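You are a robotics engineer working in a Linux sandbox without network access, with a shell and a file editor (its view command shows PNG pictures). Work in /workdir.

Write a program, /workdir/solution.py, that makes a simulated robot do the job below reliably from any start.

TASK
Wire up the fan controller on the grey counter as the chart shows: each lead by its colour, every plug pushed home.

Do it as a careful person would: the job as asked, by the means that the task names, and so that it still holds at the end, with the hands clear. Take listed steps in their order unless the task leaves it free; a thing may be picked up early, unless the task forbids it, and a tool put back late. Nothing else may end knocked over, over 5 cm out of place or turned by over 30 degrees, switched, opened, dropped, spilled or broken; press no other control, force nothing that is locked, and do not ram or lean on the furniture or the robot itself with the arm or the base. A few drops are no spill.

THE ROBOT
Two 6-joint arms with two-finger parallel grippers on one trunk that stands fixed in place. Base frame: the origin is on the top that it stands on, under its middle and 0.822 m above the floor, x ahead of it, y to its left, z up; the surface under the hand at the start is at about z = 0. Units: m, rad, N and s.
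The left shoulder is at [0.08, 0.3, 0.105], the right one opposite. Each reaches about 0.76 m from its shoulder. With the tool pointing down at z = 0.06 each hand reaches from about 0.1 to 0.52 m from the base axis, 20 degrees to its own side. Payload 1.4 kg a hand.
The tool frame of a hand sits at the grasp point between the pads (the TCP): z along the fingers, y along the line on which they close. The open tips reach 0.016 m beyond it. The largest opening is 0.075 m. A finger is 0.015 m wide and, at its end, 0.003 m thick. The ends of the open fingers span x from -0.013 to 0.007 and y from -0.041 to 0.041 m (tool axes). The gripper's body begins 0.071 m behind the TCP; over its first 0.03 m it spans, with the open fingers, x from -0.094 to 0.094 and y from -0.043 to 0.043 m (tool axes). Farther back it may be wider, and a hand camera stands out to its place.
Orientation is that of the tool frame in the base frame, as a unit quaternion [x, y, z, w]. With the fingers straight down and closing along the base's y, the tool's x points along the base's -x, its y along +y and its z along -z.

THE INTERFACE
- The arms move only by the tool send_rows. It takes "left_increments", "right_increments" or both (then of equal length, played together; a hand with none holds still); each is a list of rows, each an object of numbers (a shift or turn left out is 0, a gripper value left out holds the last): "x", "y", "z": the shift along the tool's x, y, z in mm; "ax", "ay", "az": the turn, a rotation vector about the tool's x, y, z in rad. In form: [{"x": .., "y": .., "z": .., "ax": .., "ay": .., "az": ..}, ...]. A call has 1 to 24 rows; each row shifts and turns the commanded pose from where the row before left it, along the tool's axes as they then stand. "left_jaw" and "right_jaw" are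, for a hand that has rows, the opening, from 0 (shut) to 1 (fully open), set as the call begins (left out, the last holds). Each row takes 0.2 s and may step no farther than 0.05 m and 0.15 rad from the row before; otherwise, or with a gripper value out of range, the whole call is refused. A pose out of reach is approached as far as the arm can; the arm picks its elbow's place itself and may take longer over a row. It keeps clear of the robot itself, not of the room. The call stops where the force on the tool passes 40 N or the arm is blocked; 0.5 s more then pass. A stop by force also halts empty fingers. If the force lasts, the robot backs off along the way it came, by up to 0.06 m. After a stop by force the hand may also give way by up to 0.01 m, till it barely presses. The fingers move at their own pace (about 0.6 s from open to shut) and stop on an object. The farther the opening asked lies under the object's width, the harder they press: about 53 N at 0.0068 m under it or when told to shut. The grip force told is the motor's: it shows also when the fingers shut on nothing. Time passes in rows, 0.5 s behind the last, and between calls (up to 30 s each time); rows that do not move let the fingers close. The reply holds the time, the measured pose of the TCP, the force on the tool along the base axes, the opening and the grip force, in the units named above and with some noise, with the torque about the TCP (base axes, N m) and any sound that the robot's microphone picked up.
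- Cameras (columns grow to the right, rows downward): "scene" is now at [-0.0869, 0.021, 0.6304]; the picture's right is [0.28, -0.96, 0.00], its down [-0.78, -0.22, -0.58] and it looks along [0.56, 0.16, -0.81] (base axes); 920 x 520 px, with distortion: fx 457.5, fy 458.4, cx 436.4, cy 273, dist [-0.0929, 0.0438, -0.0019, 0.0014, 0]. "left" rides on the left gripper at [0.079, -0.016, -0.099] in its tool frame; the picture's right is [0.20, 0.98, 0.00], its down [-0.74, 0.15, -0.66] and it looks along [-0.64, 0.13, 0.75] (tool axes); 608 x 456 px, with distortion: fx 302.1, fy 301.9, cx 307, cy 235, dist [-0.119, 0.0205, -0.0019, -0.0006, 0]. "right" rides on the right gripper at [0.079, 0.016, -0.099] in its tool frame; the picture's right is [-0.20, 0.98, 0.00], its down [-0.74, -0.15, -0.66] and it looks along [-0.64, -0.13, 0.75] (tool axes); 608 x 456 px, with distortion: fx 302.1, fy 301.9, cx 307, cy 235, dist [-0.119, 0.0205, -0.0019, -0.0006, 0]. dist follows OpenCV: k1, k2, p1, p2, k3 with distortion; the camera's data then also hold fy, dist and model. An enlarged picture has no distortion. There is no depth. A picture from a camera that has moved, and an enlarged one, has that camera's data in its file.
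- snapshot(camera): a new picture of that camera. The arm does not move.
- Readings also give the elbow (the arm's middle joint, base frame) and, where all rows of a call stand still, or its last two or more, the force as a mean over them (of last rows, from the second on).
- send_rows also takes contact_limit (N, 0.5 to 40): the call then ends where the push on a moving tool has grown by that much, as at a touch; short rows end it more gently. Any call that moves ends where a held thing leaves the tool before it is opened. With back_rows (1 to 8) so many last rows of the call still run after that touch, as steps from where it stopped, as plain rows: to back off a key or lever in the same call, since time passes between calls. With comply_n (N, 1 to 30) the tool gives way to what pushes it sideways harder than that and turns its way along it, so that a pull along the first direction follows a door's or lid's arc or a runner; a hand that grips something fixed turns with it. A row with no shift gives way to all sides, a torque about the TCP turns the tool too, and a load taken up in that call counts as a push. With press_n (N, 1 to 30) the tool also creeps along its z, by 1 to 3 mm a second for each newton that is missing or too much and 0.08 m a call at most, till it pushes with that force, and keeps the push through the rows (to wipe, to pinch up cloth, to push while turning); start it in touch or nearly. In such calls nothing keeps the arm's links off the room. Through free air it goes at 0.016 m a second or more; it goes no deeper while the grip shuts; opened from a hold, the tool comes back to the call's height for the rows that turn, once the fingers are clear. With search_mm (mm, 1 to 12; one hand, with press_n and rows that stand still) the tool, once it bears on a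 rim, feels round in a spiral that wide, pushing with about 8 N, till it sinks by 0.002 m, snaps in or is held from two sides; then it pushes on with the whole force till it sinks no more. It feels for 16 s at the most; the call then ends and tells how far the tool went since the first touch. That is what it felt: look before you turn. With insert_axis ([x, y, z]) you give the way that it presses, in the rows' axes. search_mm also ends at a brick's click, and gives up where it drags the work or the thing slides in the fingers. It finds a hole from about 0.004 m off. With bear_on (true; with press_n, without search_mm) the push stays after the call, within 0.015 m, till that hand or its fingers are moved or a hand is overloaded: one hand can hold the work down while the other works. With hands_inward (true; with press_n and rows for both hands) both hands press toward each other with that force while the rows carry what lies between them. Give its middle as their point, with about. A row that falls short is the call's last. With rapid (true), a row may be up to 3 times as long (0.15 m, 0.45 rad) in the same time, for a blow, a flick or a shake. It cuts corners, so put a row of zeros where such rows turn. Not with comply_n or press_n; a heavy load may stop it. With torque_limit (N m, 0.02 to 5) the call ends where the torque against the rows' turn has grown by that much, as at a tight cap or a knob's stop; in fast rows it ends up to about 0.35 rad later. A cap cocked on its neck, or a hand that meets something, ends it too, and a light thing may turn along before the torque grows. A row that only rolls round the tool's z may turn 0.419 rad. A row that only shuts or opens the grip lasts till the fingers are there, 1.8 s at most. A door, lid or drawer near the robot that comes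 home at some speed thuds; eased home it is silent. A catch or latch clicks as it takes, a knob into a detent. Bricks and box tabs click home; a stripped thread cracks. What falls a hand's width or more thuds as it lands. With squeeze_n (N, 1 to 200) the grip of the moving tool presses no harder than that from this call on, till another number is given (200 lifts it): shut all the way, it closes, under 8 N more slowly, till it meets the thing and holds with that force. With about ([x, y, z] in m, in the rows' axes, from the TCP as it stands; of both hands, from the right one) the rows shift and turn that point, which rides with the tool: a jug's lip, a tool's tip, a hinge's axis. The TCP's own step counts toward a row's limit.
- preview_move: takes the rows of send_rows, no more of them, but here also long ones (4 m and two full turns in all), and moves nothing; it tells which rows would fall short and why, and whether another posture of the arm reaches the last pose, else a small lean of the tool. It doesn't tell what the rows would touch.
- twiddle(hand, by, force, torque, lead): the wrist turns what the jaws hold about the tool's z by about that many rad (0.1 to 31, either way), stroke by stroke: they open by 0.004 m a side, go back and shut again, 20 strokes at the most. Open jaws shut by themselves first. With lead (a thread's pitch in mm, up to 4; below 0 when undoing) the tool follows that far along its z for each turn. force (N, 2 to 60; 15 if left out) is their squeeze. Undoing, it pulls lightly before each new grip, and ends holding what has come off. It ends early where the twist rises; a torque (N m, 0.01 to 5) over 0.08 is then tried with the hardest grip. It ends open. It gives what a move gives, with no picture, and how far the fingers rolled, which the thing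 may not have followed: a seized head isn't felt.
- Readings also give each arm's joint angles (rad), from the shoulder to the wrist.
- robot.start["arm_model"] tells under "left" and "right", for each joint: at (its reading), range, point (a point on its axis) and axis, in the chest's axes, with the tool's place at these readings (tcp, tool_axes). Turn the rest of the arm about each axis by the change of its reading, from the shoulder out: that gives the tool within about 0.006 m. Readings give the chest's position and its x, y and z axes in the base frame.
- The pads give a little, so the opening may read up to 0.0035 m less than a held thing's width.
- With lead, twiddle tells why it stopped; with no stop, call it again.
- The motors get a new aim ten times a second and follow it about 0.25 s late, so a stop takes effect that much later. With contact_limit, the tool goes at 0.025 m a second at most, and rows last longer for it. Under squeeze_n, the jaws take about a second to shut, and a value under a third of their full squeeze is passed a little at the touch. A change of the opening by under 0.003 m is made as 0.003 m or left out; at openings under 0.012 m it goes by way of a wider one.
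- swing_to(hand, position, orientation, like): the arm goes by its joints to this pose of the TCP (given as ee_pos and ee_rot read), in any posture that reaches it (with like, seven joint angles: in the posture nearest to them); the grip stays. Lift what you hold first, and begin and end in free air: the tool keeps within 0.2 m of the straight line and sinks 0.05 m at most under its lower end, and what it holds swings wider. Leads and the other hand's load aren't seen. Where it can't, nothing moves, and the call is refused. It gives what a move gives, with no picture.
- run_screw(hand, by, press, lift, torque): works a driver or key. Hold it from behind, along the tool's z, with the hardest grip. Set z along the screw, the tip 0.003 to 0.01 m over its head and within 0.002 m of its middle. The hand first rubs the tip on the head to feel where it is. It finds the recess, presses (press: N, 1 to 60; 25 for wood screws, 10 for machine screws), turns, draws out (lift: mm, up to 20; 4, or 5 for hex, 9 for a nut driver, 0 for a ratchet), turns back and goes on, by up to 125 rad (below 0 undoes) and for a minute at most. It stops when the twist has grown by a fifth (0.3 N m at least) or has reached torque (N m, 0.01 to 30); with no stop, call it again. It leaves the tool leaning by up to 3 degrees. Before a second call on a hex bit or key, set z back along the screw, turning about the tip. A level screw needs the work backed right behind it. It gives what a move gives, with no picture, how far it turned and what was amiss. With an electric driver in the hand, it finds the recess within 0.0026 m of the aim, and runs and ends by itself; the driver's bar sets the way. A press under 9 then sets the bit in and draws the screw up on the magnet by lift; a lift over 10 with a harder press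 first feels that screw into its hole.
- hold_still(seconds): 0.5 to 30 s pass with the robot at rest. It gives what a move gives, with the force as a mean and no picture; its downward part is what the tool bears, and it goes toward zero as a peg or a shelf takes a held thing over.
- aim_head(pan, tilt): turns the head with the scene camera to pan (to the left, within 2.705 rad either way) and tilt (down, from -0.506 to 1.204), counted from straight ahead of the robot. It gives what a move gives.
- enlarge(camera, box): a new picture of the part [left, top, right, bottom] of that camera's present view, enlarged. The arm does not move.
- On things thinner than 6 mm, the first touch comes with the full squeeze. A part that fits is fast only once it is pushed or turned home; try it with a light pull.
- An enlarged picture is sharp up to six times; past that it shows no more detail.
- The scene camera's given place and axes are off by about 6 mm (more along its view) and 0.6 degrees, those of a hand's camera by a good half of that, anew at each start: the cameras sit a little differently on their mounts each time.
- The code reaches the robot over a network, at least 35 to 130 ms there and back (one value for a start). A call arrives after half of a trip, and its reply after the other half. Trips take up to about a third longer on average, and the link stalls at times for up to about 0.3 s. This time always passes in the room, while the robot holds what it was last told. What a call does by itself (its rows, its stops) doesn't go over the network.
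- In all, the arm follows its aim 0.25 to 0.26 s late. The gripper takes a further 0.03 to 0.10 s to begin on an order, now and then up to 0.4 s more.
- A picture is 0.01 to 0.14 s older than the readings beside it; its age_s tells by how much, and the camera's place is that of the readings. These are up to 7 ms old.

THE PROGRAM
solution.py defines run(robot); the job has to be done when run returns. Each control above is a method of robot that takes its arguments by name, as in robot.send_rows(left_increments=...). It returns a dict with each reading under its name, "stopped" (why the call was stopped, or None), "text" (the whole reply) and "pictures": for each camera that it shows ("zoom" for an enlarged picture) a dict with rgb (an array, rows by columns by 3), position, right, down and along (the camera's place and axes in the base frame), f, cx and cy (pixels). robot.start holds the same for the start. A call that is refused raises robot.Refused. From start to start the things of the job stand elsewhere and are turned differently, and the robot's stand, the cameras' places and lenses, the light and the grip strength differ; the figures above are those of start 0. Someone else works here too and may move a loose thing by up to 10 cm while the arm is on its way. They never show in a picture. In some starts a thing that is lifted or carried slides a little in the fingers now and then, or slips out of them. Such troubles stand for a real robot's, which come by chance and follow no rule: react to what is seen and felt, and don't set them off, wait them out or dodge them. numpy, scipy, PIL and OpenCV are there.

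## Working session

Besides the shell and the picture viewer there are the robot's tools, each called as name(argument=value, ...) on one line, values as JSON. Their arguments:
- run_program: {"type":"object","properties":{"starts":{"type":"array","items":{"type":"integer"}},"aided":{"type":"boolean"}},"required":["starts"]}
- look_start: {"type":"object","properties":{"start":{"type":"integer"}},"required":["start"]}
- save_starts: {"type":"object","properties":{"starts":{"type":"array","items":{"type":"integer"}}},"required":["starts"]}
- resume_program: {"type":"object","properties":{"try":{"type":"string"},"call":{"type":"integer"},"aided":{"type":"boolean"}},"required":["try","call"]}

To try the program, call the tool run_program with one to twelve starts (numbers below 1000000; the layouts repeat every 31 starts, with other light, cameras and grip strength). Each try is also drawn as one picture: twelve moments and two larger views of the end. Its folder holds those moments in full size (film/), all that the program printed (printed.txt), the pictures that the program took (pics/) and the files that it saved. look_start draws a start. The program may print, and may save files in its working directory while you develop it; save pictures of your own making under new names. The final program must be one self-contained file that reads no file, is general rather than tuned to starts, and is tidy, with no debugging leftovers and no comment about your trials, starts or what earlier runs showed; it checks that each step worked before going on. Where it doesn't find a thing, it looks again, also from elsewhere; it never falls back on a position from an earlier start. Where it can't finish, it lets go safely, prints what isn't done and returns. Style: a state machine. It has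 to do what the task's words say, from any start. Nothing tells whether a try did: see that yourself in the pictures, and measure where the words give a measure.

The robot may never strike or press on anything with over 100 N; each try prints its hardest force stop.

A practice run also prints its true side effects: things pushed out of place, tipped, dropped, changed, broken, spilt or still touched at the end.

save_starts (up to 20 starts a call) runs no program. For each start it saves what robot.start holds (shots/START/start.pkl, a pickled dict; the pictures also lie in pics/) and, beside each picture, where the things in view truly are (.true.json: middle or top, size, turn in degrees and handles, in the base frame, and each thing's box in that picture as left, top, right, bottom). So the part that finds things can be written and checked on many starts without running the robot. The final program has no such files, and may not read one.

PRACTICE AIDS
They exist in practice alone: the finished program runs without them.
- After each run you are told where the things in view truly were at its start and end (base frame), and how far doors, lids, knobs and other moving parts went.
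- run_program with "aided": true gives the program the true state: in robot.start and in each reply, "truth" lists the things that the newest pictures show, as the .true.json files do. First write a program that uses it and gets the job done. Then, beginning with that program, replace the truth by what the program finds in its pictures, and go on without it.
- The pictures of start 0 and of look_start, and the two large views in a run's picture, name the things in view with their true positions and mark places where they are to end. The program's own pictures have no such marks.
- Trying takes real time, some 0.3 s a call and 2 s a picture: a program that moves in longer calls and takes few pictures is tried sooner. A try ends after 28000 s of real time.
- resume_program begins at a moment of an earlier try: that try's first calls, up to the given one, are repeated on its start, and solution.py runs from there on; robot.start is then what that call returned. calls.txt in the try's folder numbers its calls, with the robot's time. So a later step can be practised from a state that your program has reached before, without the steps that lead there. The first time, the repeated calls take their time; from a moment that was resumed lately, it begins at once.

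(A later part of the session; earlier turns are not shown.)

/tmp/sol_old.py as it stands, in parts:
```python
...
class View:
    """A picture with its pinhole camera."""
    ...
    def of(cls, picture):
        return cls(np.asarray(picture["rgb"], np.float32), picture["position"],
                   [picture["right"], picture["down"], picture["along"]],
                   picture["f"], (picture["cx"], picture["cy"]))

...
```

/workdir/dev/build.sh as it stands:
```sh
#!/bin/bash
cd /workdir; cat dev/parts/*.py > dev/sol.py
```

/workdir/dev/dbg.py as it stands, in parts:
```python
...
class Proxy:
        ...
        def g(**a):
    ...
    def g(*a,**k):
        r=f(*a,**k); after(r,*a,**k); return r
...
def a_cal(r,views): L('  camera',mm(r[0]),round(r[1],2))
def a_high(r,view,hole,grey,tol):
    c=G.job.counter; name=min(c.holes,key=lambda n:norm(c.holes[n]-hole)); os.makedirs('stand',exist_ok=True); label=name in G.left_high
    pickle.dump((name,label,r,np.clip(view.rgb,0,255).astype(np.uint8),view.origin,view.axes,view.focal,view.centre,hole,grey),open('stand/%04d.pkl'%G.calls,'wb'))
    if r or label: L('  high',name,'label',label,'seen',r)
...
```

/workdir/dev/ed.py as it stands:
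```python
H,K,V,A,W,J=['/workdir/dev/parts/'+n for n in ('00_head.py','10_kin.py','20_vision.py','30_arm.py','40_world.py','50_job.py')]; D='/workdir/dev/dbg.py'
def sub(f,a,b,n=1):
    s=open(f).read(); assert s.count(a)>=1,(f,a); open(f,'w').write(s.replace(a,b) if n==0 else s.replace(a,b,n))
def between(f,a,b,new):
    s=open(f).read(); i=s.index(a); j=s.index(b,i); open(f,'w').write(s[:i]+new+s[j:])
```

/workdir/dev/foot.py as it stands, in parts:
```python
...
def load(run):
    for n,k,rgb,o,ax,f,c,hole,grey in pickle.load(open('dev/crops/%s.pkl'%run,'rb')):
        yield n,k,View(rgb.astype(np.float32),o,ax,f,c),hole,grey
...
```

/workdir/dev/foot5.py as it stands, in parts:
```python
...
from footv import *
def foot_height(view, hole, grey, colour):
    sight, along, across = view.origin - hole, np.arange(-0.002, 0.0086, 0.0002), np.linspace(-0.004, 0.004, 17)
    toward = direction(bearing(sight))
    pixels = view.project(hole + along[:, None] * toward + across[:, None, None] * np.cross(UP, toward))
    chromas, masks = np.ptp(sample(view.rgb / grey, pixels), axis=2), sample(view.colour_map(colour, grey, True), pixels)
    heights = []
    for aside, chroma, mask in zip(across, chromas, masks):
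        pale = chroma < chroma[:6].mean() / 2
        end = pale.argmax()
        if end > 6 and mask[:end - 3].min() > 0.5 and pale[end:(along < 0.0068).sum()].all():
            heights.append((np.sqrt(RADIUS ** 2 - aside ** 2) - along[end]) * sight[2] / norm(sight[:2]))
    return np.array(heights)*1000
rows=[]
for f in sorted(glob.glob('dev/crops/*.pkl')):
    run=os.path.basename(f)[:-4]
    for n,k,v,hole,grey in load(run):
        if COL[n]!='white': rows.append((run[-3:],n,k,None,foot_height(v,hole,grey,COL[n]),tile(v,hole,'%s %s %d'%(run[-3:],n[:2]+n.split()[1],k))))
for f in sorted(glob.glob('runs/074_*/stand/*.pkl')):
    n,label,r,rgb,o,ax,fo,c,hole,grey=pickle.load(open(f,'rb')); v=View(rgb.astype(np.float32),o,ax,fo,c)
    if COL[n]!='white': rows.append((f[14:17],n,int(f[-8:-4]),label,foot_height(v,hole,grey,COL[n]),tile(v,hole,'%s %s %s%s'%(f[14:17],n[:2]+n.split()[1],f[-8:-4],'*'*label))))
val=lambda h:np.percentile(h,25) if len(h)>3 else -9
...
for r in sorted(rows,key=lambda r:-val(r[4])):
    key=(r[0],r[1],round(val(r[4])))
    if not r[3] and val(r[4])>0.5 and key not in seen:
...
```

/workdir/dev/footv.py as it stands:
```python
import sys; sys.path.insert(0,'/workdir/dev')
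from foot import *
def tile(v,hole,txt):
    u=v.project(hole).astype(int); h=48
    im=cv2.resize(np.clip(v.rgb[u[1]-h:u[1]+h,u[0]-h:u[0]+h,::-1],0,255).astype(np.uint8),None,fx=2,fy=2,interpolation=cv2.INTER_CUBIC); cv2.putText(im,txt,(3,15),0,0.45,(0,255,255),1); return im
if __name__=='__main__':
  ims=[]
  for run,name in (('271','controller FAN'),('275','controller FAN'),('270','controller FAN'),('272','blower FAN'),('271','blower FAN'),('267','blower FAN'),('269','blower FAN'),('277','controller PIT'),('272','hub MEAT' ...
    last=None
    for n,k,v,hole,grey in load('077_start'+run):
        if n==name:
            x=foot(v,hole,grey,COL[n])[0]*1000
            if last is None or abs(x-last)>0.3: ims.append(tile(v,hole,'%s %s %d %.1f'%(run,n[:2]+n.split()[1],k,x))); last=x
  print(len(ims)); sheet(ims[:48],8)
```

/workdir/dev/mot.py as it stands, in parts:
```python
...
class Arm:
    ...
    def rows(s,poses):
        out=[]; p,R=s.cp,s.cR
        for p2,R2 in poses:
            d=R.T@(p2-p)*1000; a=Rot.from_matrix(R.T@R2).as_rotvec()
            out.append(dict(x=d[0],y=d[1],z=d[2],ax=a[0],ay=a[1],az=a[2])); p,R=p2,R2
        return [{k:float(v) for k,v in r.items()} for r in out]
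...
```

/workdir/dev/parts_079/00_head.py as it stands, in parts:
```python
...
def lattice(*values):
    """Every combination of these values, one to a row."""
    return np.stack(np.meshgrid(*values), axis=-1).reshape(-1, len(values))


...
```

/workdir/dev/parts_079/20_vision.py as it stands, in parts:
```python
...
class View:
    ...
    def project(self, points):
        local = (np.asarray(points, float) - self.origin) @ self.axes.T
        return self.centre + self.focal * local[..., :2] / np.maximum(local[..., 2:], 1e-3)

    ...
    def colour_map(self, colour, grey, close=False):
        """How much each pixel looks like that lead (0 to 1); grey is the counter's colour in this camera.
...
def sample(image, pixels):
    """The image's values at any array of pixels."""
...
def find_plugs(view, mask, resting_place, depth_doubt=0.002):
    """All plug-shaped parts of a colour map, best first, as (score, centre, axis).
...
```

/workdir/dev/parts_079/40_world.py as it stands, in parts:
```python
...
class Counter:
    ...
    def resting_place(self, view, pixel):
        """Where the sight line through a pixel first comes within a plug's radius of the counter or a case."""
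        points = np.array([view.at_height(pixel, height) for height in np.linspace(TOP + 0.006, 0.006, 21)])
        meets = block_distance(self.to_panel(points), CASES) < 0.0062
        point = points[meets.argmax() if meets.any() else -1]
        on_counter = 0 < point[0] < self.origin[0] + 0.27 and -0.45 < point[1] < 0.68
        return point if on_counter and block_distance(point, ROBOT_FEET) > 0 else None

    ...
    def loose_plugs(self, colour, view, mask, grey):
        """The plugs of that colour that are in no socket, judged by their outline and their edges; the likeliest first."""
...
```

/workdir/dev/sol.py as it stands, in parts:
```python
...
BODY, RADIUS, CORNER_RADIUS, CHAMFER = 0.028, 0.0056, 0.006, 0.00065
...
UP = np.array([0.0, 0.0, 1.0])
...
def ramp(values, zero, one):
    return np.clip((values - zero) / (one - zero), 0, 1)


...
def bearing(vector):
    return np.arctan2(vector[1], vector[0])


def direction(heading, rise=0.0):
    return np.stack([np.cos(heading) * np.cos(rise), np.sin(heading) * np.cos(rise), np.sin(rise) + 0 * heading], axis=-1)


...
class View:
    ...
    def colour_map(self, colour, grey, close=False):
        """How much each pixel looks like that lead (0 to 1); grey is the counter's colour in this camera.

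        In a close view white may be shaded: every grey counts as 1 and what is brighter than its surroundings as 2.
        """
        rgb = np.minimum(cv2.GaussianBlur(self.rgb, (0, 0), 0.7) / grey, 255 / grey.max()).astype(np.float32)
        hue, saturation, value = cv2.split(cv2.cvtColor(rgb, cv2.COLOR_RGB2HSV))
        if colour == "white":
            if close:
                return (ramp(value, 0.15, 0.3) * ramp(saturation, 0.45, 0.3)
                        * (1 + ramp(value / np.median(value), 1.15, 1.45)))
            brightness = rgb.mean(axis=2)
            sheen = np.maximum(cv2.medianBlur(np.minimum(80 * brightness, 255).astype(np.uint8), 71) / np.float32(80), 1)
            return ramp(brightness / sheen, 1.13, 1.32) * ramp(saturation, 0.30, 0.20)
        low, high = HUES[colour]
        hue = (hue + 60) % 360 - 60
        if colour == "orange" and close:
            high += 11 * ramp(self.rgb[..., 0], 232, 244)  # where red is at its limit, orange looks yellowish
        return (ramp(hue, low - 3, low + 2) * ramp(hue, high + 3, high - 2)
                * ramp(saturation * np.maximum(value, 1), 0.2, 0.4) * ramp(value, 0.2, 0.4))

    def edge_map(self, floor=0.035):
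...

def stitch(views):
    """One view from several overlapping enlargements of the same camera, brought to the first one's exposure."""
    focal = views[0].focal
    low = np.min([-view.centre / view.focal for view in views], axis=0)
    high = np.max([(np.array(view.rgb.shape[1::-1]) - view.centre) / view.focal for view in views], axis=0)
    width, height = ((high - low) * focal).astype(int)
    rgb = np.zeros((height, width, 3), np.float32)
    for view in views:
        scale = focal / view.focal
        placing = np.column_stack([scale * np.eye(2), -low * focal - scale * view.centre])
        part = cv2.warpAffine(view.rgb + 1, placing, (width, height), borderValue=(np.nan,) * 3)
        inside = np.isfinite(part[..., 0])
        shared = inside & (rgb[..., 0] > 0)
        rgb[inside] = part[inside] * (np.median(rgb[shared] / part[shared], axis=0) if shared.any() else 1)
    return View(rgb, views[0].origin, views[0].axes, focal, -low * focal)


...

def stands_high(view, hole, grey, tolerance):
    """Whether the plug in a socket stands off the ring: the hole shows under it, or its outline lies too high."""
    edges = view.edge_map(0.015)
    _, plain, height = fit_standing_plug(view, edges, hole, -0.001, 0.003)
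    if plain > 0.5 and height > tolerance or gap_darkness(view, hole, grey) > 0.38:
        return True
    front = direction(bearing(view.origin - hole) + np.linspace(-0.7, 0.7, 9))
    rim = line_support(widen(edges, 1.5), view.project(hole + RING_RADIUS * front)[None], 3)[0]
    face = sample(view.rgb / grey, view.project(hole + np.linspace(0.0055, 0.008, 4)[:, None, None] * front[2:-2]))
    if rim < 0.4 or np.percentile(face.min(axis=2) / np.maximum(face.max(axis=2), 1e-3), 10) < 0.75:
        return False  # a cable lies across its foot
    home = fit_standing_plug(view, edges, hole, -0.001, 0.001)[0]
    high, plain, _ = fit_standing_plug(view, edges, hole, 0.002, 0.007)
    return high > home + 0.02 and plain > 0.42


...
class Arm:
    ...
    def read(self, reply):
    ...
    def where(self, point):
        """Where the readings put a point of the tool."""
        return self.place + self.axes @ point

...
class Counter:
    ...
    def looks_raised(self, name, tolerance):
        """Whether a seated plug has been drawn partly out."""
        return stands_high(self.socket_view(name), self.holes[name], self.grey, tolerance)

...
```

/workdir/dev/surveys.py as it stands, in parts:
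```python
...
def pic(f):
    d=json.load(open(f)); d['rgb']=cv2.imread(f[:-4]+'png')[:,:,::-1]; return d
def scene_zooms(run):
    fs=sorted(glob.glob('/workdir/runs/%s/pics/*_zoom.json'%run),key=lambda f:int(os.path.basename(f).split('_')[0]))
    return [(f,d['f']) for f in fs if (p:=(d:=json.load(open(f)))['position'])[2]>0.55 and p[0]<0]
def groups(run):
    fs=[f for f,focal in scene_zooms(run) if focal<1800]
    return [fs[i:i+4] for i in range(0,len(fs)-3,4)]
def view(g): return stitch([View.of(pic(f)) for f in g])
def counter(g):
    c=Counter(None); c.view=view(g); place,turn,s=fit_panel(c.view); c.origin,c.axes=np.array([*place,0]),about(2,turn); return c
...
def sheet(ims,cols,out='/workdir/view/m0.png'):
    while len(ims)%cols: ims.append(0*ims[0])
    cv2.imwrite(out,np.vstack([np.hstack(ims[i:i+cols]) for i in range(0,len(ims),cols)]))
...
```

View /workdir/view/m1.png

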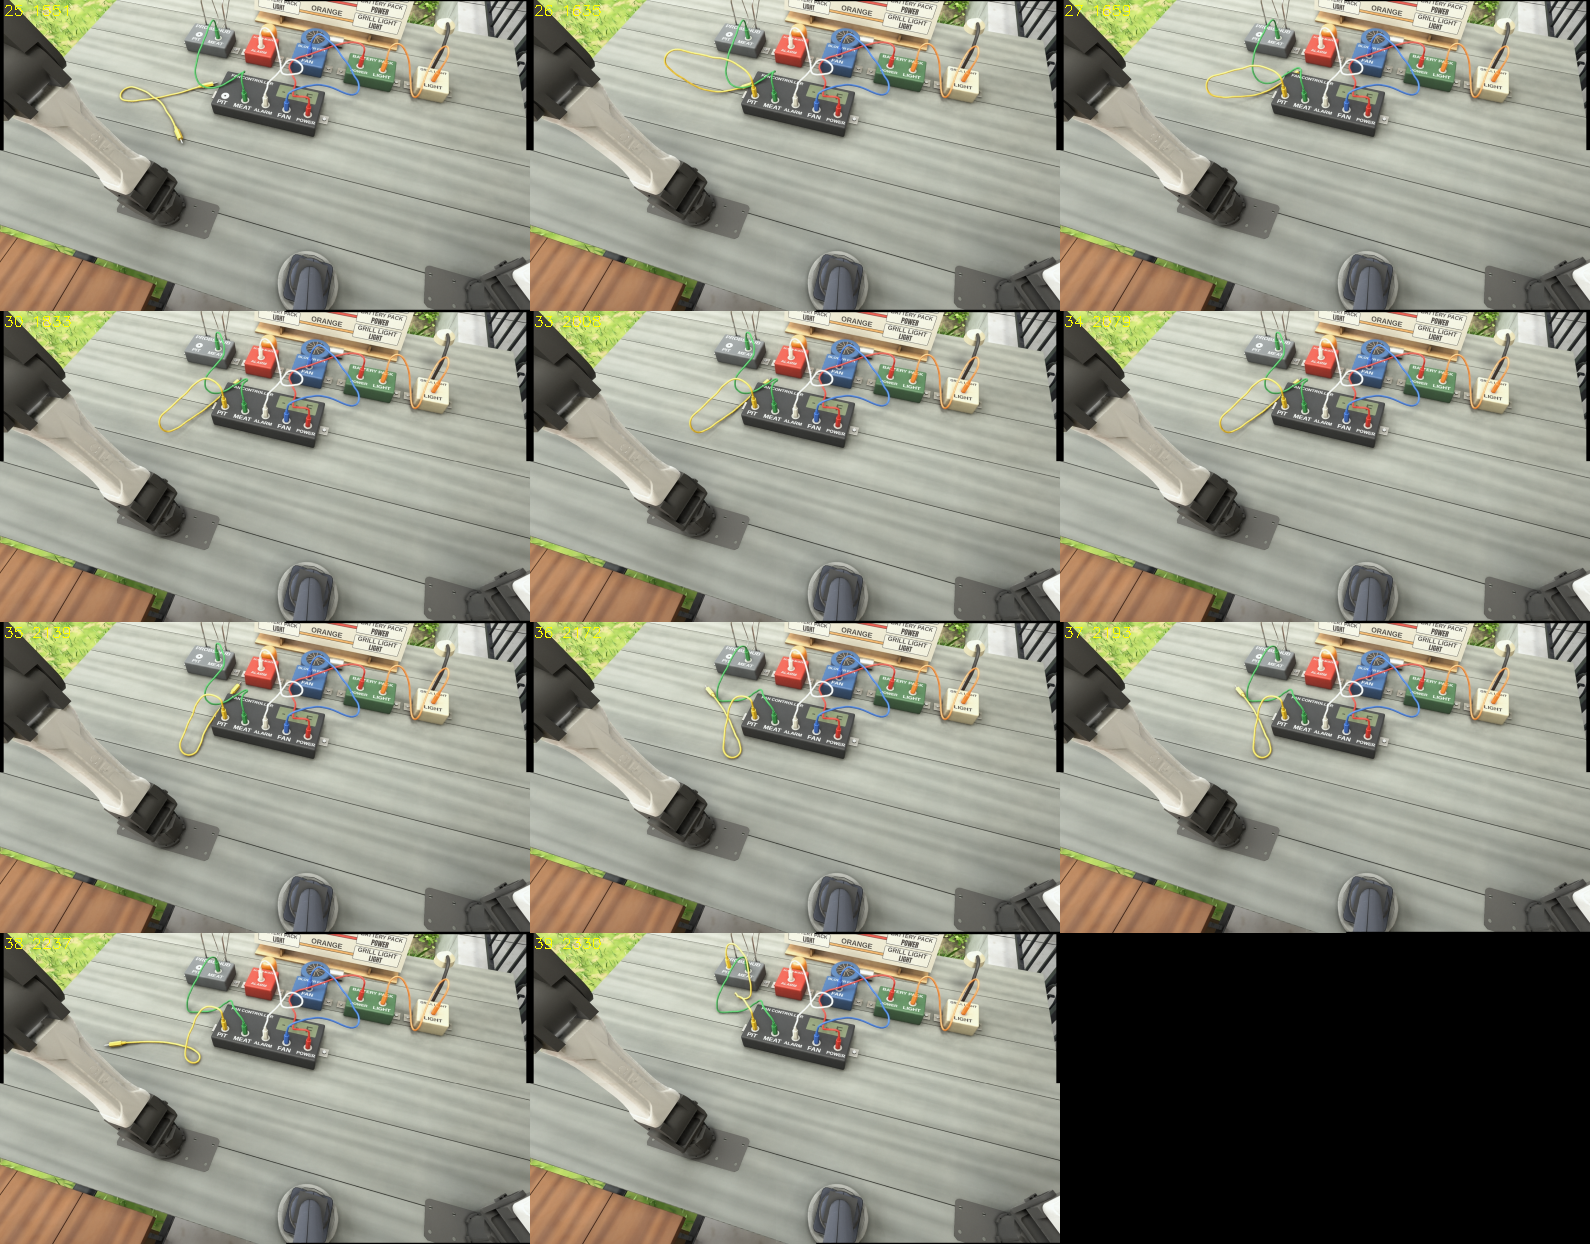

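View /workdir/view/m0.png

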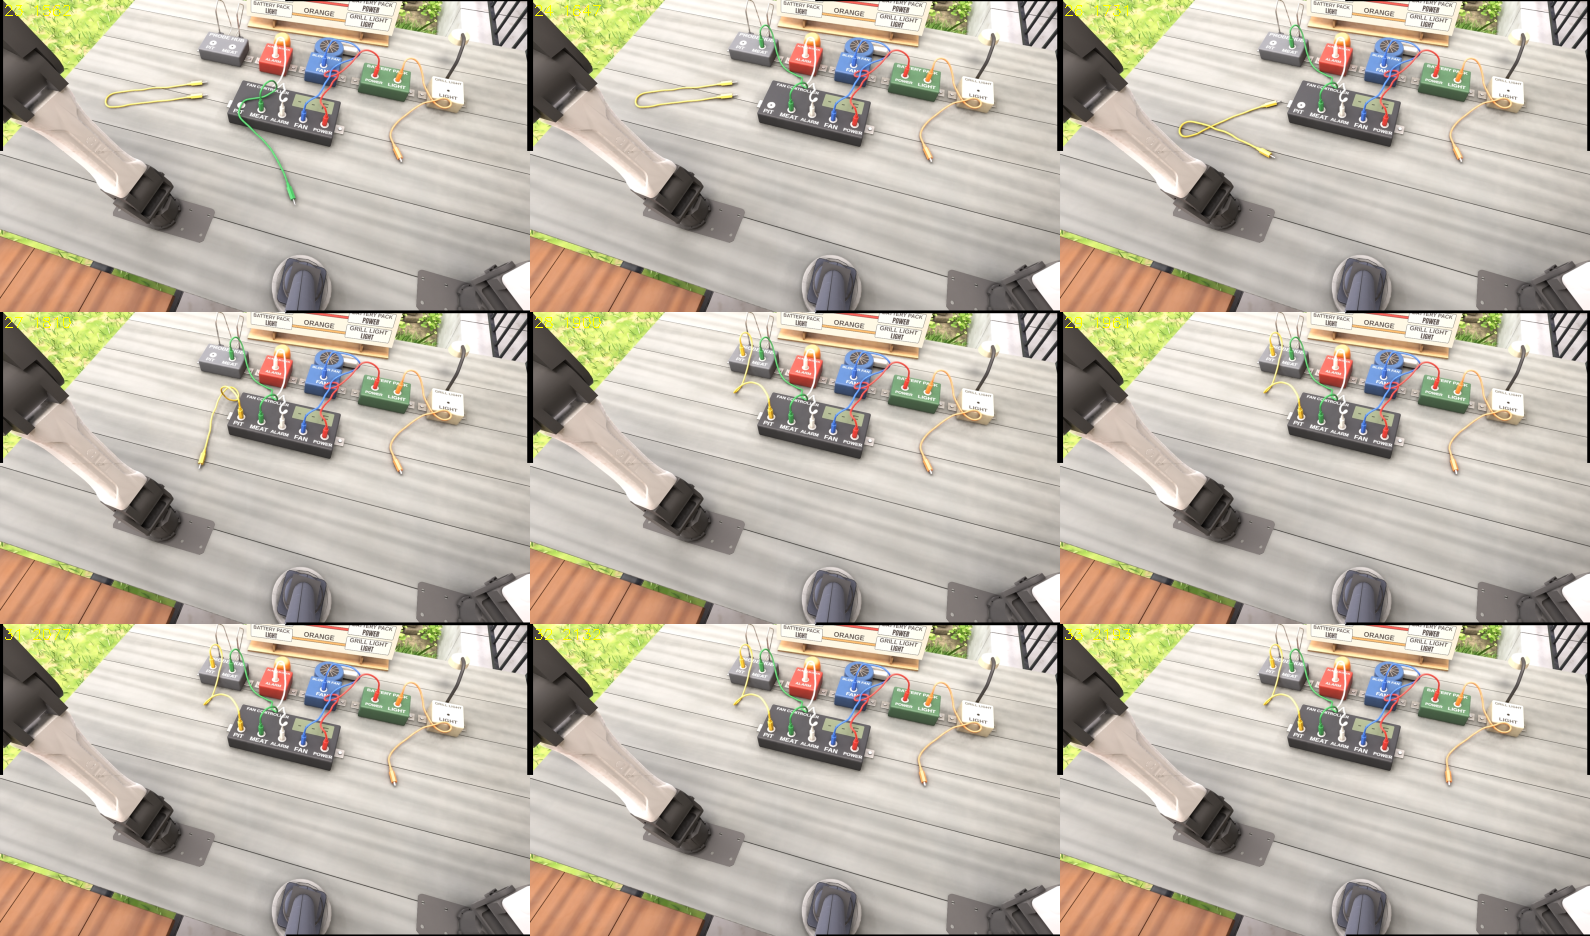

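```bash
cd /workdir; sed -n 130,225p dev/parts/20_vision.py; cat > dev/o280.py <<'E'
import sys; sys.path.insert(0,'dev')
from surveys import *
gs=groups('079_start280'); c=counter(gs[0]); ims=[]
for i in (23,28,32,33):
    v=c.view=view(gs[i]); c.grey=np.median(sample(v.rgb,v.project(lattice(np.linspace(0.1, 0.45, 40), np.linspace(-0.2, 0.2, 40), [0]))),axis=0)
    m=v.colour_map('orange',c.grey); f=find_plugs(v,m,lambda p:c.resting_place(v,p))
    print(i,c.grey,[(round(o,2),ce.round(3)) for o,ce,a in f[:4]])
    c.seated={'battery LIGHT':'orange'}; print([(round(p.score,2),p.centre.round(3)) for p in c.loose_plugs('orange',v,m,c.grey)])
    u=(np.array([398,150])*v.rgb.shape[1]/530).astype(int); s=np.s_[u[1]-90:u[1]+90,u[0]-70:u[0]+70]
    for im in (np.clip(v.rgb[s][...,::-1],0,255),np.dstack([m[s]*255]*3),np.dstack([v.colour_map('orange',c.grey,True)[s]*255]*3),np.dstack([v.colour_map('yellow',c.grey)[s]*255]*3)): ims.append(cv2.resize(im.astype(np.uint8),None,fx=1.4,fy=1.4))
    print(v.rgb[u[1]+10,u[0]-12:u[0]+16:2].astype(int).tolist())
sheet(ims,8)
E
python dev/o280.py
```

```text
def facing_frame(view, centres, axes):
    """Unit vectors across a plug: one sideways in the picture, one toward the camera."""
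    side = unit(np.cross(axes, view.origin - centres))
    return side, np.cross(side, axes)


def outline_score(view, mask, centres, axes, gap):
    """How well plug bodies (axes point to the pin) fill a colour map, with gap metres of play."""
    side, toward = facing_frame(view, centres, axes)
    slant = np.sum(axes * unit(view.origin - centres), axis=1)[:, None]
    stretch = 1 / np.sqrt(np.maximum(1 - slant ** 2, 0.15))
    along, cap = np.linspace(-1, 1, 6) * (BODY / 2 - 0.002), np.array([-0.7, 0, 0.7])

    def colour(lengthwise, across, depth=0.0):
        lengthwise, across, depth = (np.broadcast_to(part, np.broadcast(lengthwise, across, depth, slant).shape)
                                     for part in (lengthwise, across, depth))
        points = (centres[:, None] + lengthwise[..., None] * axes[:, None]
                  + across[..., None] * side[:, None] + depth[..., None] * toward[:, None])
        return sample(mask, view.project(points)).mean(axis=1)

    def end(sign, shift):
        bulge = -sign * np.sign(slant) * np.sqrt(1 - cap ** 2) * RADIUS
        return sign * (BODY / 2 + shift * stretch), cap * RADIUS, bulge

    flanks = [colour(along, sign * (RADIUS - gap)) - colour(along, sign * (RADIUS + gap)) for sign in (1, -1)]
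    front = colour(*end(1, -gap)) - colour(*end(1, gap))
    shoulders = colour(*end(-1, -gap)) - sum(colour(-BODY / 2 - (gap + 0.002) * stretch, sign * (RADIUS + 0.0003))
                                             for sign in (1, -1)) / 2
    tail = colour(-BODY / 2 - np.array([0.004, 0.008, 0.012, 0.016]), 0.0)
    nose = colour(BODY / 2 + RADIUS * abs(slant) * stretch + np.array([0.004, 0.008]), 0.0)
    return (1.5 * sum(flanks) + 1.5 * front + shoulders + 1.5 * tail + colour(along, 0.0) - 0.7 * nose) / 8


def find_plugs(view, mask, resting_place, depth_doubt=0.002):
    """All plug-shaped parts of a colour map, best first, as (score, centre, axis).

    resting_place(pixel) tells where a plug seen at that pixel would lie.
    """
    thickness = cv2.distanceTransform((mask > 0.4).astype(np.uint8), cv2.DIST_L2, 5)
    smooth = cv2.GaussianBlur(thickness, (0, 0), 1.5)
    rows, columns = np.nonzero((smooth >= cv2.dilate(smooth, np.ones((5, 5), np.uint8))) & (thickness > 2))
    seeds = []
    for index in np.argsort(-thickness[rows, columns]):
        place = resting_place(np.array([columns[index], rows[index]]))
        if place is None or not 0.0022 < thickness[rows[index], columns[index]] / view.scale(place) < 0.011:
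            continue
        if len(seeds) < 120 and all(norm(place - other) > 0.009 for other in seeds):
            seeds.append(place)
    heading, rise, shift = (grid.ravel() for grid in np.meshgrid(
        np.radians(np.arange(0, 360, 10)), [0, -0.6, -1.1], np.linspace(-0.009, 0.009, 7)))
    found = []
    for seed in seeds:
        axes = direction(heading, rise)
        centres = seed + shift[:, None] * axes
        scores = outline_score(view, mask, centres, axes, 0.002) + 0.05 * rise
        best = scores.argmax()
        if scores[best] < 0.4:
            continue
        basis = np.vstack([view.axes[:2], unit(seed - view.origin)])

        def score(trials, gap):
            return (outline_score(view, mask, centres[best] + trials[:, :3] @ basis, direction(*trials[:, 3:].T), gap)
                    - 0.01 * (trials[:, 2] / depth_doubt) ** 2 - 0.08 * abs(trials[:, 4]))

        pose = [0, 0, 0, heading[best], rise[best]]
        pose, _ = climb(lambda t: score(t, 0.0014), pose, [0.002, 0.002, depth_doubt, 0.12, 0.2], 6, 100)
        value = score(pose[None], 0.0018)[0]
        pose, _ = climb(lambda t: score(t, 0.0007), pose, [0.0007, 0.0007, depth_doubt / 2, 0.04, 0.1], 6, 100)
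        found.append((value, centres[best] + pose[:3] @ basis, direction(*pose[3:])))
    found.sort(key=lambda plug: -plug[0])
    distinct = []
    for plug in found:
        if all(norm(view.project(plug[1]) - view.project(other[1])) > 0.0095 * view.scale(plug[1])
               for other in distinct):
            distinct.append(plug)
    return distinct


def find_cable(view, mask, middle, reach):
    """Straight pieces of cable round a point, taken to lie on the counter, as (centre, axis); the clearest first."""
    steps = np.arange(-reach, reach, 0.0015)
    points = lattice(middle[0] + steps, middle[1] + steps, [CABLE_RADIUS])
    points = points[sample(mask, view.project(points)) > 0.6]
    if not len(points):
        return []
    axes = direction(np.radians(np.arange(0, 180, 12)))
    lines = points[:, None, None] + np.linspace(-0.011, 0.011, 7)[:, None] * axes[:, None]
    core, left, right = (sample(mask, view.project(lines + aside * np.cross(UP, axes)[:, None])).mean(axis=2)
                         for aside in (0, 0.0045, -0.0045))
    scores, pieces = core - (left + right) / 2, []
    for index in np.argsort(-scores.max(axis=1)):
        if scores[index].max() > 0.65 and all(norm(points[index] - centre) > 0.012 for centre, _ in pieces):
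            pieces.append((points[index], axes[scores[index].argmax()]))
    return pieces


23 [207.09438 201.43188 193.58734] [(np.float64(0.95), array([ 0.517, -0.111,  0.04 ])), (np.float64(0.88), array([0.548, 0.204, 0.043])), (np.float64(0.72), array([0.595, 0.192, 0.006])), (np.float64(0.47), array([ 0.467, -0.197,  0.028]))]
[(np.float64(0.77), array([0.549, 0.207, 0.043])), (np.float64(0.71), array([0.602, 0.194, 0.006]))]
[[166, 121, 86], [254, 178, 101], [255, 178, 91], [244, 185, 107], [256, 244, 182], [256, 249, 193], [256, 250, 194], [256, 249, 192], [256, 247, 188], [246, 193, 129], [246, 188, 138], [202, 176, 158], [200, 186, 177], [205, 195, 185]]
28 [207.90787 202.16254 194.57748] [(np.float64(0.93), array([ 0.518, -0.111,  0.039])), (np.float64(0.87), array([0.548, 0.204, 0.043])), (np.float64(0.72), array([0.595, 0.192, 0.006])), (np.float64(0.49), array([ 0.465, -0.2  ,  0.029]))]
[(np.float64(0.77), array([0.549, 0.207, 0.043])), (np.float64(0.71), array([0.602, 0.194, 0.006]))]
[[166, 120, 86], [253, 177, 100], [255, 177, 91], [244, 184, 107], [256, 244, 183], [256, 248, 193], [256, 249, 193], [256, 249, 193], [256, 247, 189], [247, 195, 129], [244, 186, 137], [203, 175, 159], [199, 187, 177], [205, 196, 187]]
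32 [207.87497 202.14755 194.54959] [(np.float64(0.93), array([ 0.517, -0.111,  0.04 ])), (np.float64(0.87), array([0.548, 0.204, 0.043])), (np.float64(0.72), array([0.595, 0.192, 0.006])), (np.float64(0.46), array([ 0.468, -0.198,  0.026]))]
[(np.float64(0.77), array([0.549, 0.207, 0.043])), (np.float64(0.71), array([0.602, 0.194, 0.006]))]
[[256, 238, 176], [244, 173, 99], [246, 176, 119], [185, 157, 139], [180, 167, 157], [188, 179, 169], [199, 190, 180], [207, 199, 189], [213, 204, 195], [217, 208, 199], [218, 210, 201], [219, 213, 204], [220, 213, 203], [223, 216, 206]]
33 [207.74533 202.05428 194.45557] [(np.float64(0.92), array([ 0.517, -0.111,  0.039])), (np.float64(0.88), array([0.548, 0.204, 0.043])), (np.float64(0.72), array([0.595, 0.192, 0.006])), (np.float64(0.52), array([ 0.465, -0.205,  0.031]))]
[(np.float64(0.77), array([0.55 , 0.207, 0.043])), (np.float64(0.71), array([0.603, 0.194, 0.006]))]
[[195, 188, 179], [202, 194, 186], [206, 198, 190], [209, 202, 192], [211, 204, 195], [215, 207, 198], [215, 209, 200], [219, 213, 203], [219, 212, 203], [221, 214, 205], [221, 215, 207], [224, 217, 208], [224, 217, 208], [225, 219, 210]]
```

View /workdir/view/m0.png

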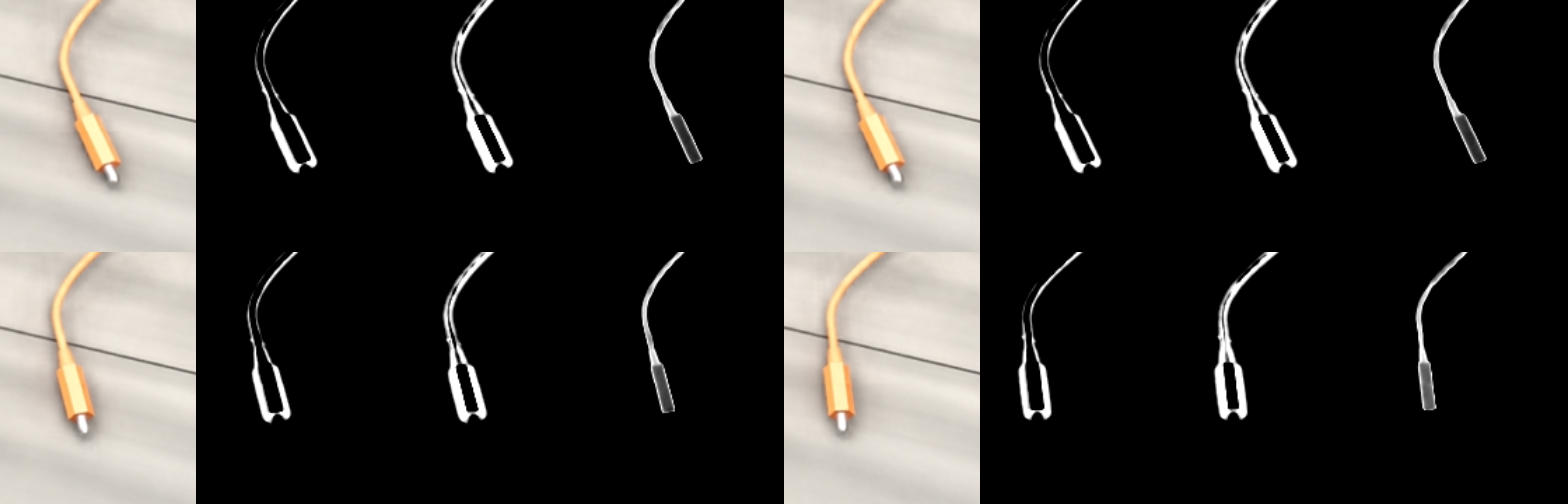

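```bash
cd /workdir; cp dev/sol.py dev/sol_old.py; python - <<'E'
import sys; sys.path.insert(0,'dev')
from ed import *
sub(V,'''        if colour == "orange" and close:
            high += 11 * ramp(self.rgb[..., 0], 232, 244)  # where red is at its limit, orange looks yellowish
        return (ramp(hue, low - 3, low + 2) * ramp(hue, high + 3, high - 2)
                * ramp(saturation * np.maximum(value, 1), 0.2, 0.4) * ramp(value, 0.2, 0.4))
''','''        glare = ramp(self.rgb[..., 0], 232, 244) * (colour == "orange")  # where red is at its limit, orange looks yellow
        high += 11 * glare * close
        likeness = (ramp(hue, low - 3, low + 2) * ramp(hue, high + 3, high - 2)
                    * ramp(saturation * np.maximum(value, 1), 0.2, 0.4) * ramp(value, 0.2, 0.4))
        return fill_in(likeness, (glare > 0.5) & (likeness < 0.9) & (hue > 30) & (hue < 75) & (saturation > 0.12))
''')
sub(V,'''def stitch(views):''','''def fill_in(likeness, doubtful):
    """A colour map in which those doubtful patches count in full that the colour surrounds."""
    count, patches = cv2.connectedComponents(doubtful.astype(np.uint8))
    borders = cv2.dilate(patches.astype(np.float32), np.ones((5, 5))).astype(int)[~doubtful]
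    surrounded = np.bincount(borders, likeness[~doubtful] - 0.45, count) > 0
    return np.maximum(likeness, surrounded[patches] & doubtful)


def stitch(views):''')
sub(V,'''def stands_high(view, hole, grey, tolerance):
    """Whether the plug in a socket stands off the ring: the hole shows under it, or its outline lies too high."""
''','''def foot_height(view, hole, grey, colour):
    """How high a coloured plug's front stands, by where its colour ends over the ring; 0 if cables hide that."""
    sight, along, across = view.origin - hole, np.arange(-0.002, 0.0068, 0.0002), np.linspace(-0.004, 0.004, 17)
    toward = direction(bearing(sight))
    pixels = view.project(hole + along[:, None] * toward + across[:, None, None] * np.cross(UP, toward))
    chromas, masks = np.ptp(sample(view.rgb / grey, pixels), axis=2), sample(view.colour_map(colour, grey, True), pixels)
    gaps = []
    for aside, chroma, mask in zip(across, chromas, masks):
        pale = chroma < chroma[:6].mean() * np.where(mask > 0.9, 0.35, 0.5)
        end = pale.argmax() if pale.any() else len(along) - 1
        if end > 6 and mask[:end - 3].min() > 0.5 and pale[end + 1:].all():
            gaps.append(np.sqrt(RADIUS ** 2 - aside ** 2) - along[end])
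    return np.percentile(gaps, 25) * sight[2] / norm(sight[:2]) if len(gaps) > 3 else 0


def stands_high(view, hole, grey, colour, tolerance):
    """Whether the plug in a socket stands off the ring: the hole shows under it, or its front or outline lies too high."""
    if colour != "white" and foot_height(view, hole, grey, colour) > tolerance + 0.0002:
        return True
''')
sub(W,'''self.holes[name], self.grey, tolerance)''','''self.holes[name], self.grey, self.seated[name], tolerance)''')
sub(D,'def a_high(r,view,hole,grey,tol):','def a_high(r,view,hole,grey,colour,tol):')
E
sh dev/build.sh; awk 'length>125{print FILENAME": "FNR": "length}' dev/sol.py; python dev/o280.py | grep -v '^\[\['; cp view/m0.png view/m1.png
python - <<'E'
import re
s=open('dev/foot5.py').read()
a=s.index('def foot_height'); b=s.index('rows=[]')
s=s[:a]+'_f=foot_height\ndef foot_height(*a): return np.array([_f(*a)*1000]*4)\n'+s[b:]
s=s.replace("key=(r[0],r[1],round(val(r[4])))","key=(r[0],r[1],round(val(r[4])),r[2]==2343)")
open('dev/foot6.py','w').write(s)
E
python dev/foot6.py
```

```text
23 [207.09438 201.43188 193.58734] [(np.float64(1.0), array([ 0.511, -0.11 ,  0.046])), (np.float64(0.92), array([ 0.318, -0.133,  0.007])), (np.float64(0.88), array([0.548, 0.204, 0.043])), (np.float64(0.72), array([0.595, 0.192, 0.006]))]
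[(np.float64(0.84), array([ 0.318, -0.134,  0.007])), (np.float64(0.77), array([0.549, 0.207, 0.043])), (np.float64(0.71), array([0.602, 0.194, 0.006]))]
28 [207.90787 202.16254 194.57748] [(np.float64(1.0), array([ 0.511, -0.11 ,  0.046])), (np.float64(0.92), array([ 0.318, -0.133,  0.006])), (np.float64(0.87), array([0.548, 0.204, 0.043])), (np.float64(0.72), array([0.595, 0.192, 0.006]))]
[(np.float64(0.84), array([ 0.318, -0.134,  0.006])), (np.float64(0.77), array([0.549, 0.207, 0.043])), (np.float64(0.71), array([0.602, 0.194, 0.006]))]
32 [207.87497 202.14755 194.54959] [(np.float64(1.0), array([ 0.511, -0.11 ,  0.046])), (np.float64(0.87), array([0.548, 0.204, 0.043])), (np.float64(0.72), array([0.595, 0.192, 0.006])), (np.float64(0.46), array([ 0.468, -0.198,  0.026]))]
[(np.float64(0.77), array([0.549, 0.207, 0.043])), (np.float64(0.71), array([0.602, 0.194, 0.006]))]
33 [207.74533 202.05428 194.45557] [(np.float64(1.0), array([ 0.511, -0.11 ,  0.046])), (np.float64(0.92), array([ 0.315, -0.113,  0.006])), (np.float64(0.88), array([0.548, 0.204, 0.043])), (np.float64(0.72), array([0.595, 0.192, 0.006]))]
[(np.float64(0.86), array([ 0.315, -0.114,  0.006])), (np.float64(0.77), array([0.55 , 0.207, 0.043])), (np.float64(0.71), array([0.603, 0.194, 0.006]))]
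(array([   0,   61, 1088, 1152,  864,  182,   24,   29,   11,    3,    1,
          0,    1,    2,    4,    0,    0]), array([-10.  ,  -5.  ,  -1.  ,  -0.5 ,  -0.25,   0.  ,   0.25,   0.5 ,
         0.6 ,   0.7 ,   0.8 ,   0.9 ,   1.  ,   1.25,   1.5 ,   2.  ,
         3.  ,  10.  ]))
(array([  0,   1,   1,   0,   0,   0,   0,   0, 130]), array([-10.  ,  -5.  ,   0.  ,   0.5 ,   1.  ,   1.25,   1.5 ,   2.  ,
         3.  ,  10.  ]))
10
```

View /workdir/view/m1.png

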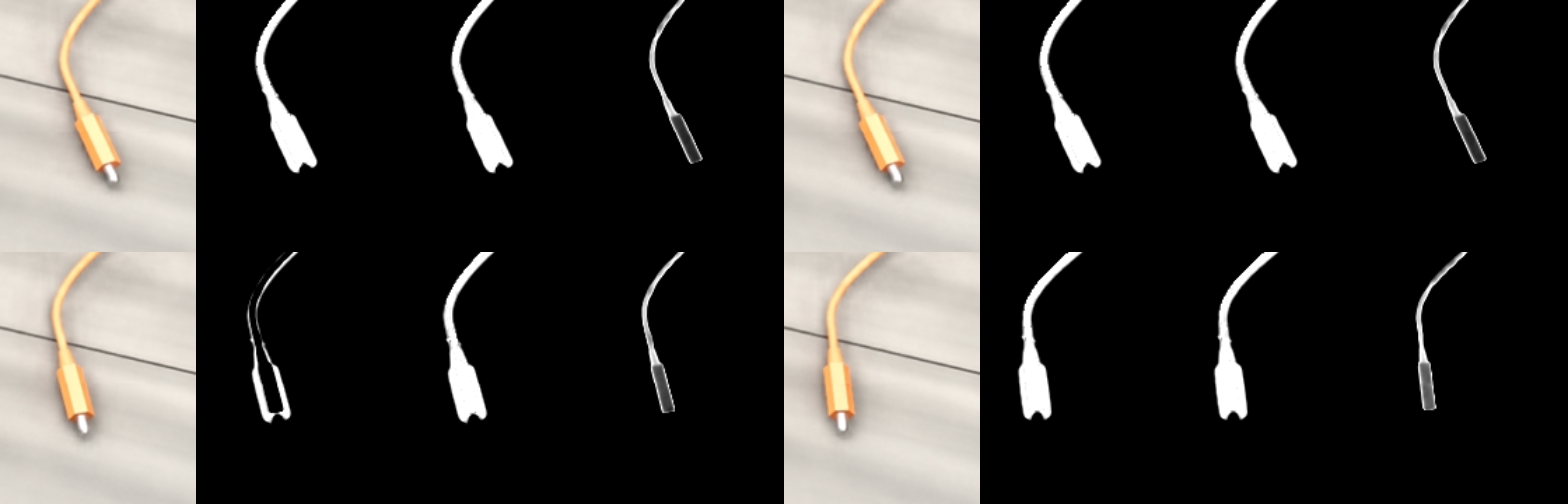

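View /workdir/view/m0.png

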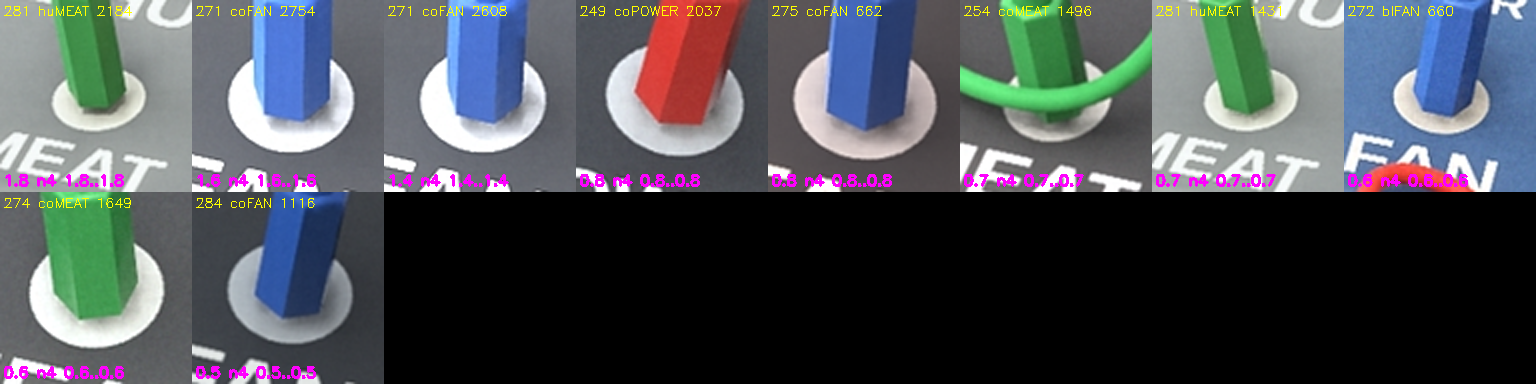

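```bash
cd /workdir; python - <<'E'
import sys; sys.path.insert(0,'dev')
from ed import *
between(V,'def fill_in(','def stitch(views):','')
E
grep -n "def stitch" -B4 -A2 dev/parts/20_vision.py; cat dev/ed.py
```

```text
67-        strongest = cv2.dilate(tensor[..., 0] + tensor[..., 2], np.ones((7, 7), np.uint8))
68-        return tensor / (strongest + floor ** 2)[..., None]
69-
70-
71:def stitch(views):
72-    """One view from several overlapping enlargements of the same camera, brought to the first one's exposure."""
73-    focal = views[0].focal
H,K,V,A,W,J=['/workdir/dev/parts/'+n for n in ('00_head.py','10_kin.py','20_vision.py','30_arm.py','40_world.py','50_job.py')]; D='/workdir/dev/dbg.py'
def sub(f,a,b,n=1):
    s=open(f).read(); assert s.count(a)>=1,(f,a); open(f,'w').write(s.replace(a,b) if n==0 else s.replace(a,b,n))
def between(f,a,b,new):
    s=open(f).read(); i=s.index(a); j=s.index(b,i); open(f,'w').write(s[:i]+new+s[j:])
```

```bash
cd /workdir; python - <<'E'
import sys; sys.path.insert(0,'dev')
from ed import *
between(V,'        glare = ramp(self.rgb','    def edge_map','''        glare = ramp(self.rgb[..., 0], 232, 244) * (colour == "orange")  # where red is at its limit, orange looks yellow
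        high += 11 * glare * close
        likeness = (ramp(hue, low - 3, low + 2) * ramp(hue, high + 3, high - 2)
                    * ramp(saturation * np.maximum(value, 1), 0.2, 0.4) * ramp(value, 0.2, 0.4))
        surrounded = cv2.morphologyEx(likeness, cv2.MORPH_CLOSE, np.ones((17, 17)))
        return np.maximum(likeness, surrounded * glare * (hue > low) * (hue < 75) * (saturation > 0.12))

''')
E
sh dev/build.sh; python dev/o280.py | grep -v '^\[\['; cp view/m0.png view/m1.png; cat > dev/o2.py <<'E'
import sys,time; sys.path.insert(0,'dev')
from surveys import *
import sol_old
ims=[]; rows=[]
for run in sys.argv[1:]:
    for f in sorted(glob.glob('runs/%s/pics/*_zoom.json'%run)):
        d=json.load(open(f))
        if d['position'][2]>0.5: continue
        rgb=cv2.imread(f[:-4]+'png')[::4,::4,::-1].astype(int)
        o=((rgb[...,0]>240)&(rgb[...,1]>110)&(rgb[...,1]<190)&(rgb[...,2]<120)).mean()
        if o>0.002: rows.append((run,f))
print(len(rows))
for run,f in rows[::max(len(rows)//16,1)][:16]:
    p=pic(f); v=View.of(p); old=sol_old.View.of(p); g=np.median(v.rgb.reshape(-1,3),axis=0); g=np.full(3,g.mean()) 
    t=time.time(); a=old.colour_map('orange',g,True); t1=time.time(); b=v.colour_map('orange',g,True); t2=time.time()
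    im=np.hstack([v.rgb[...,::-1],np.dstack([a,a,b])*255]).astype(np.uint8); im=cv2.resize(im,(530,200),interpolation=cv2.INTER_AREA); cv2.putText(im,run[-3:]+' '+os.path.basename(f)[:4],(3,15),0,0.5,(255,0,255),1); ims.append(im)
print(t1-t,t2-t1,a.dtype,b.dtype); sheet(ims,3)
E
python dev/o2.py 079_start280 077_start271
```

```text
23 [207.09438 201.43188 193.58734] [(np.float64(0.92), array([0.55 , 0.205, 0.041])), (np.float64(0.91), array([ 0.317, -0.133,  0.007])), (np.float64(0.9), array([ 0.504, -0.108,  0.049])), (np.float64(0.8), array([0.59 , 0.199, 0.004]))]
[(np.float64(0.84), array([ 0.318, -0.133,  0.007])), (np.float64(0.79), array([0.552, 0.208, 0.04 ])), (np.float64(0.7), array([0.59 , 0.199, 0.004]))]
28 [207.90787 202.16254 194.57748] [(np.float64(0.91), array([ 0.318, -0.133,  0.006])), (np.float64(0.91), array([0.549, 0.204, 0.041])), (np.float64(0.9), array([ 0.503, -0.108,  0.05 ])), (np.float64(0.8), array([0.59 , 0.199, 0.004]))]
[(np.float64(0.84), array([ 0.318, -0.134,  0.006])), (np.float64(0.78), array([0.551, 0.207, 0.042])), (np.float64(0.71), array([0.59 , 0.199, 0.004]))]
32 [207.87497 202.14755 194.54959] [(np.float64(0.97), array([ 0.511, -0.11 ,  0.046])), (np.float64(0.91), array([0.549, 0.204, 0.041])), (np.float64(0.91), array([ 0.316, -0.122,  0.006])), (np.float64(0.8), array([0.59 , 0.199, 0.004]))]
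[(np.float64(0.84), array([ 0.316, -0.123,  0.006])), (np.float64(0.79), array([0.551, 0.208, 0.041])), (np.float64(0.7), array([0.59 , 0.199, 0.004]))]
33 [207.74533 202.05428 194.45557] [(np.float64(0.92), array([ 0.315, -0.113,  0.006])), (np.float64(0.91), array([0.549, 0.204, 0.041])), (np.float64(0.91), array([ 0.504, -0.108,  0.049])), (np.float64(0.8), array([0.591, 0.199, 0.004]))]
[(np.float64(0.86), array([ 0.315, -0.114,  0.006])), (np.float64(0.79), array([0.551, 0.207, 0.041])), (np.float64(0.71), array([0.59 , 0.199, 0.004]))]
167
0.007920026779174805 0.009051799774169922 float32 float32
```

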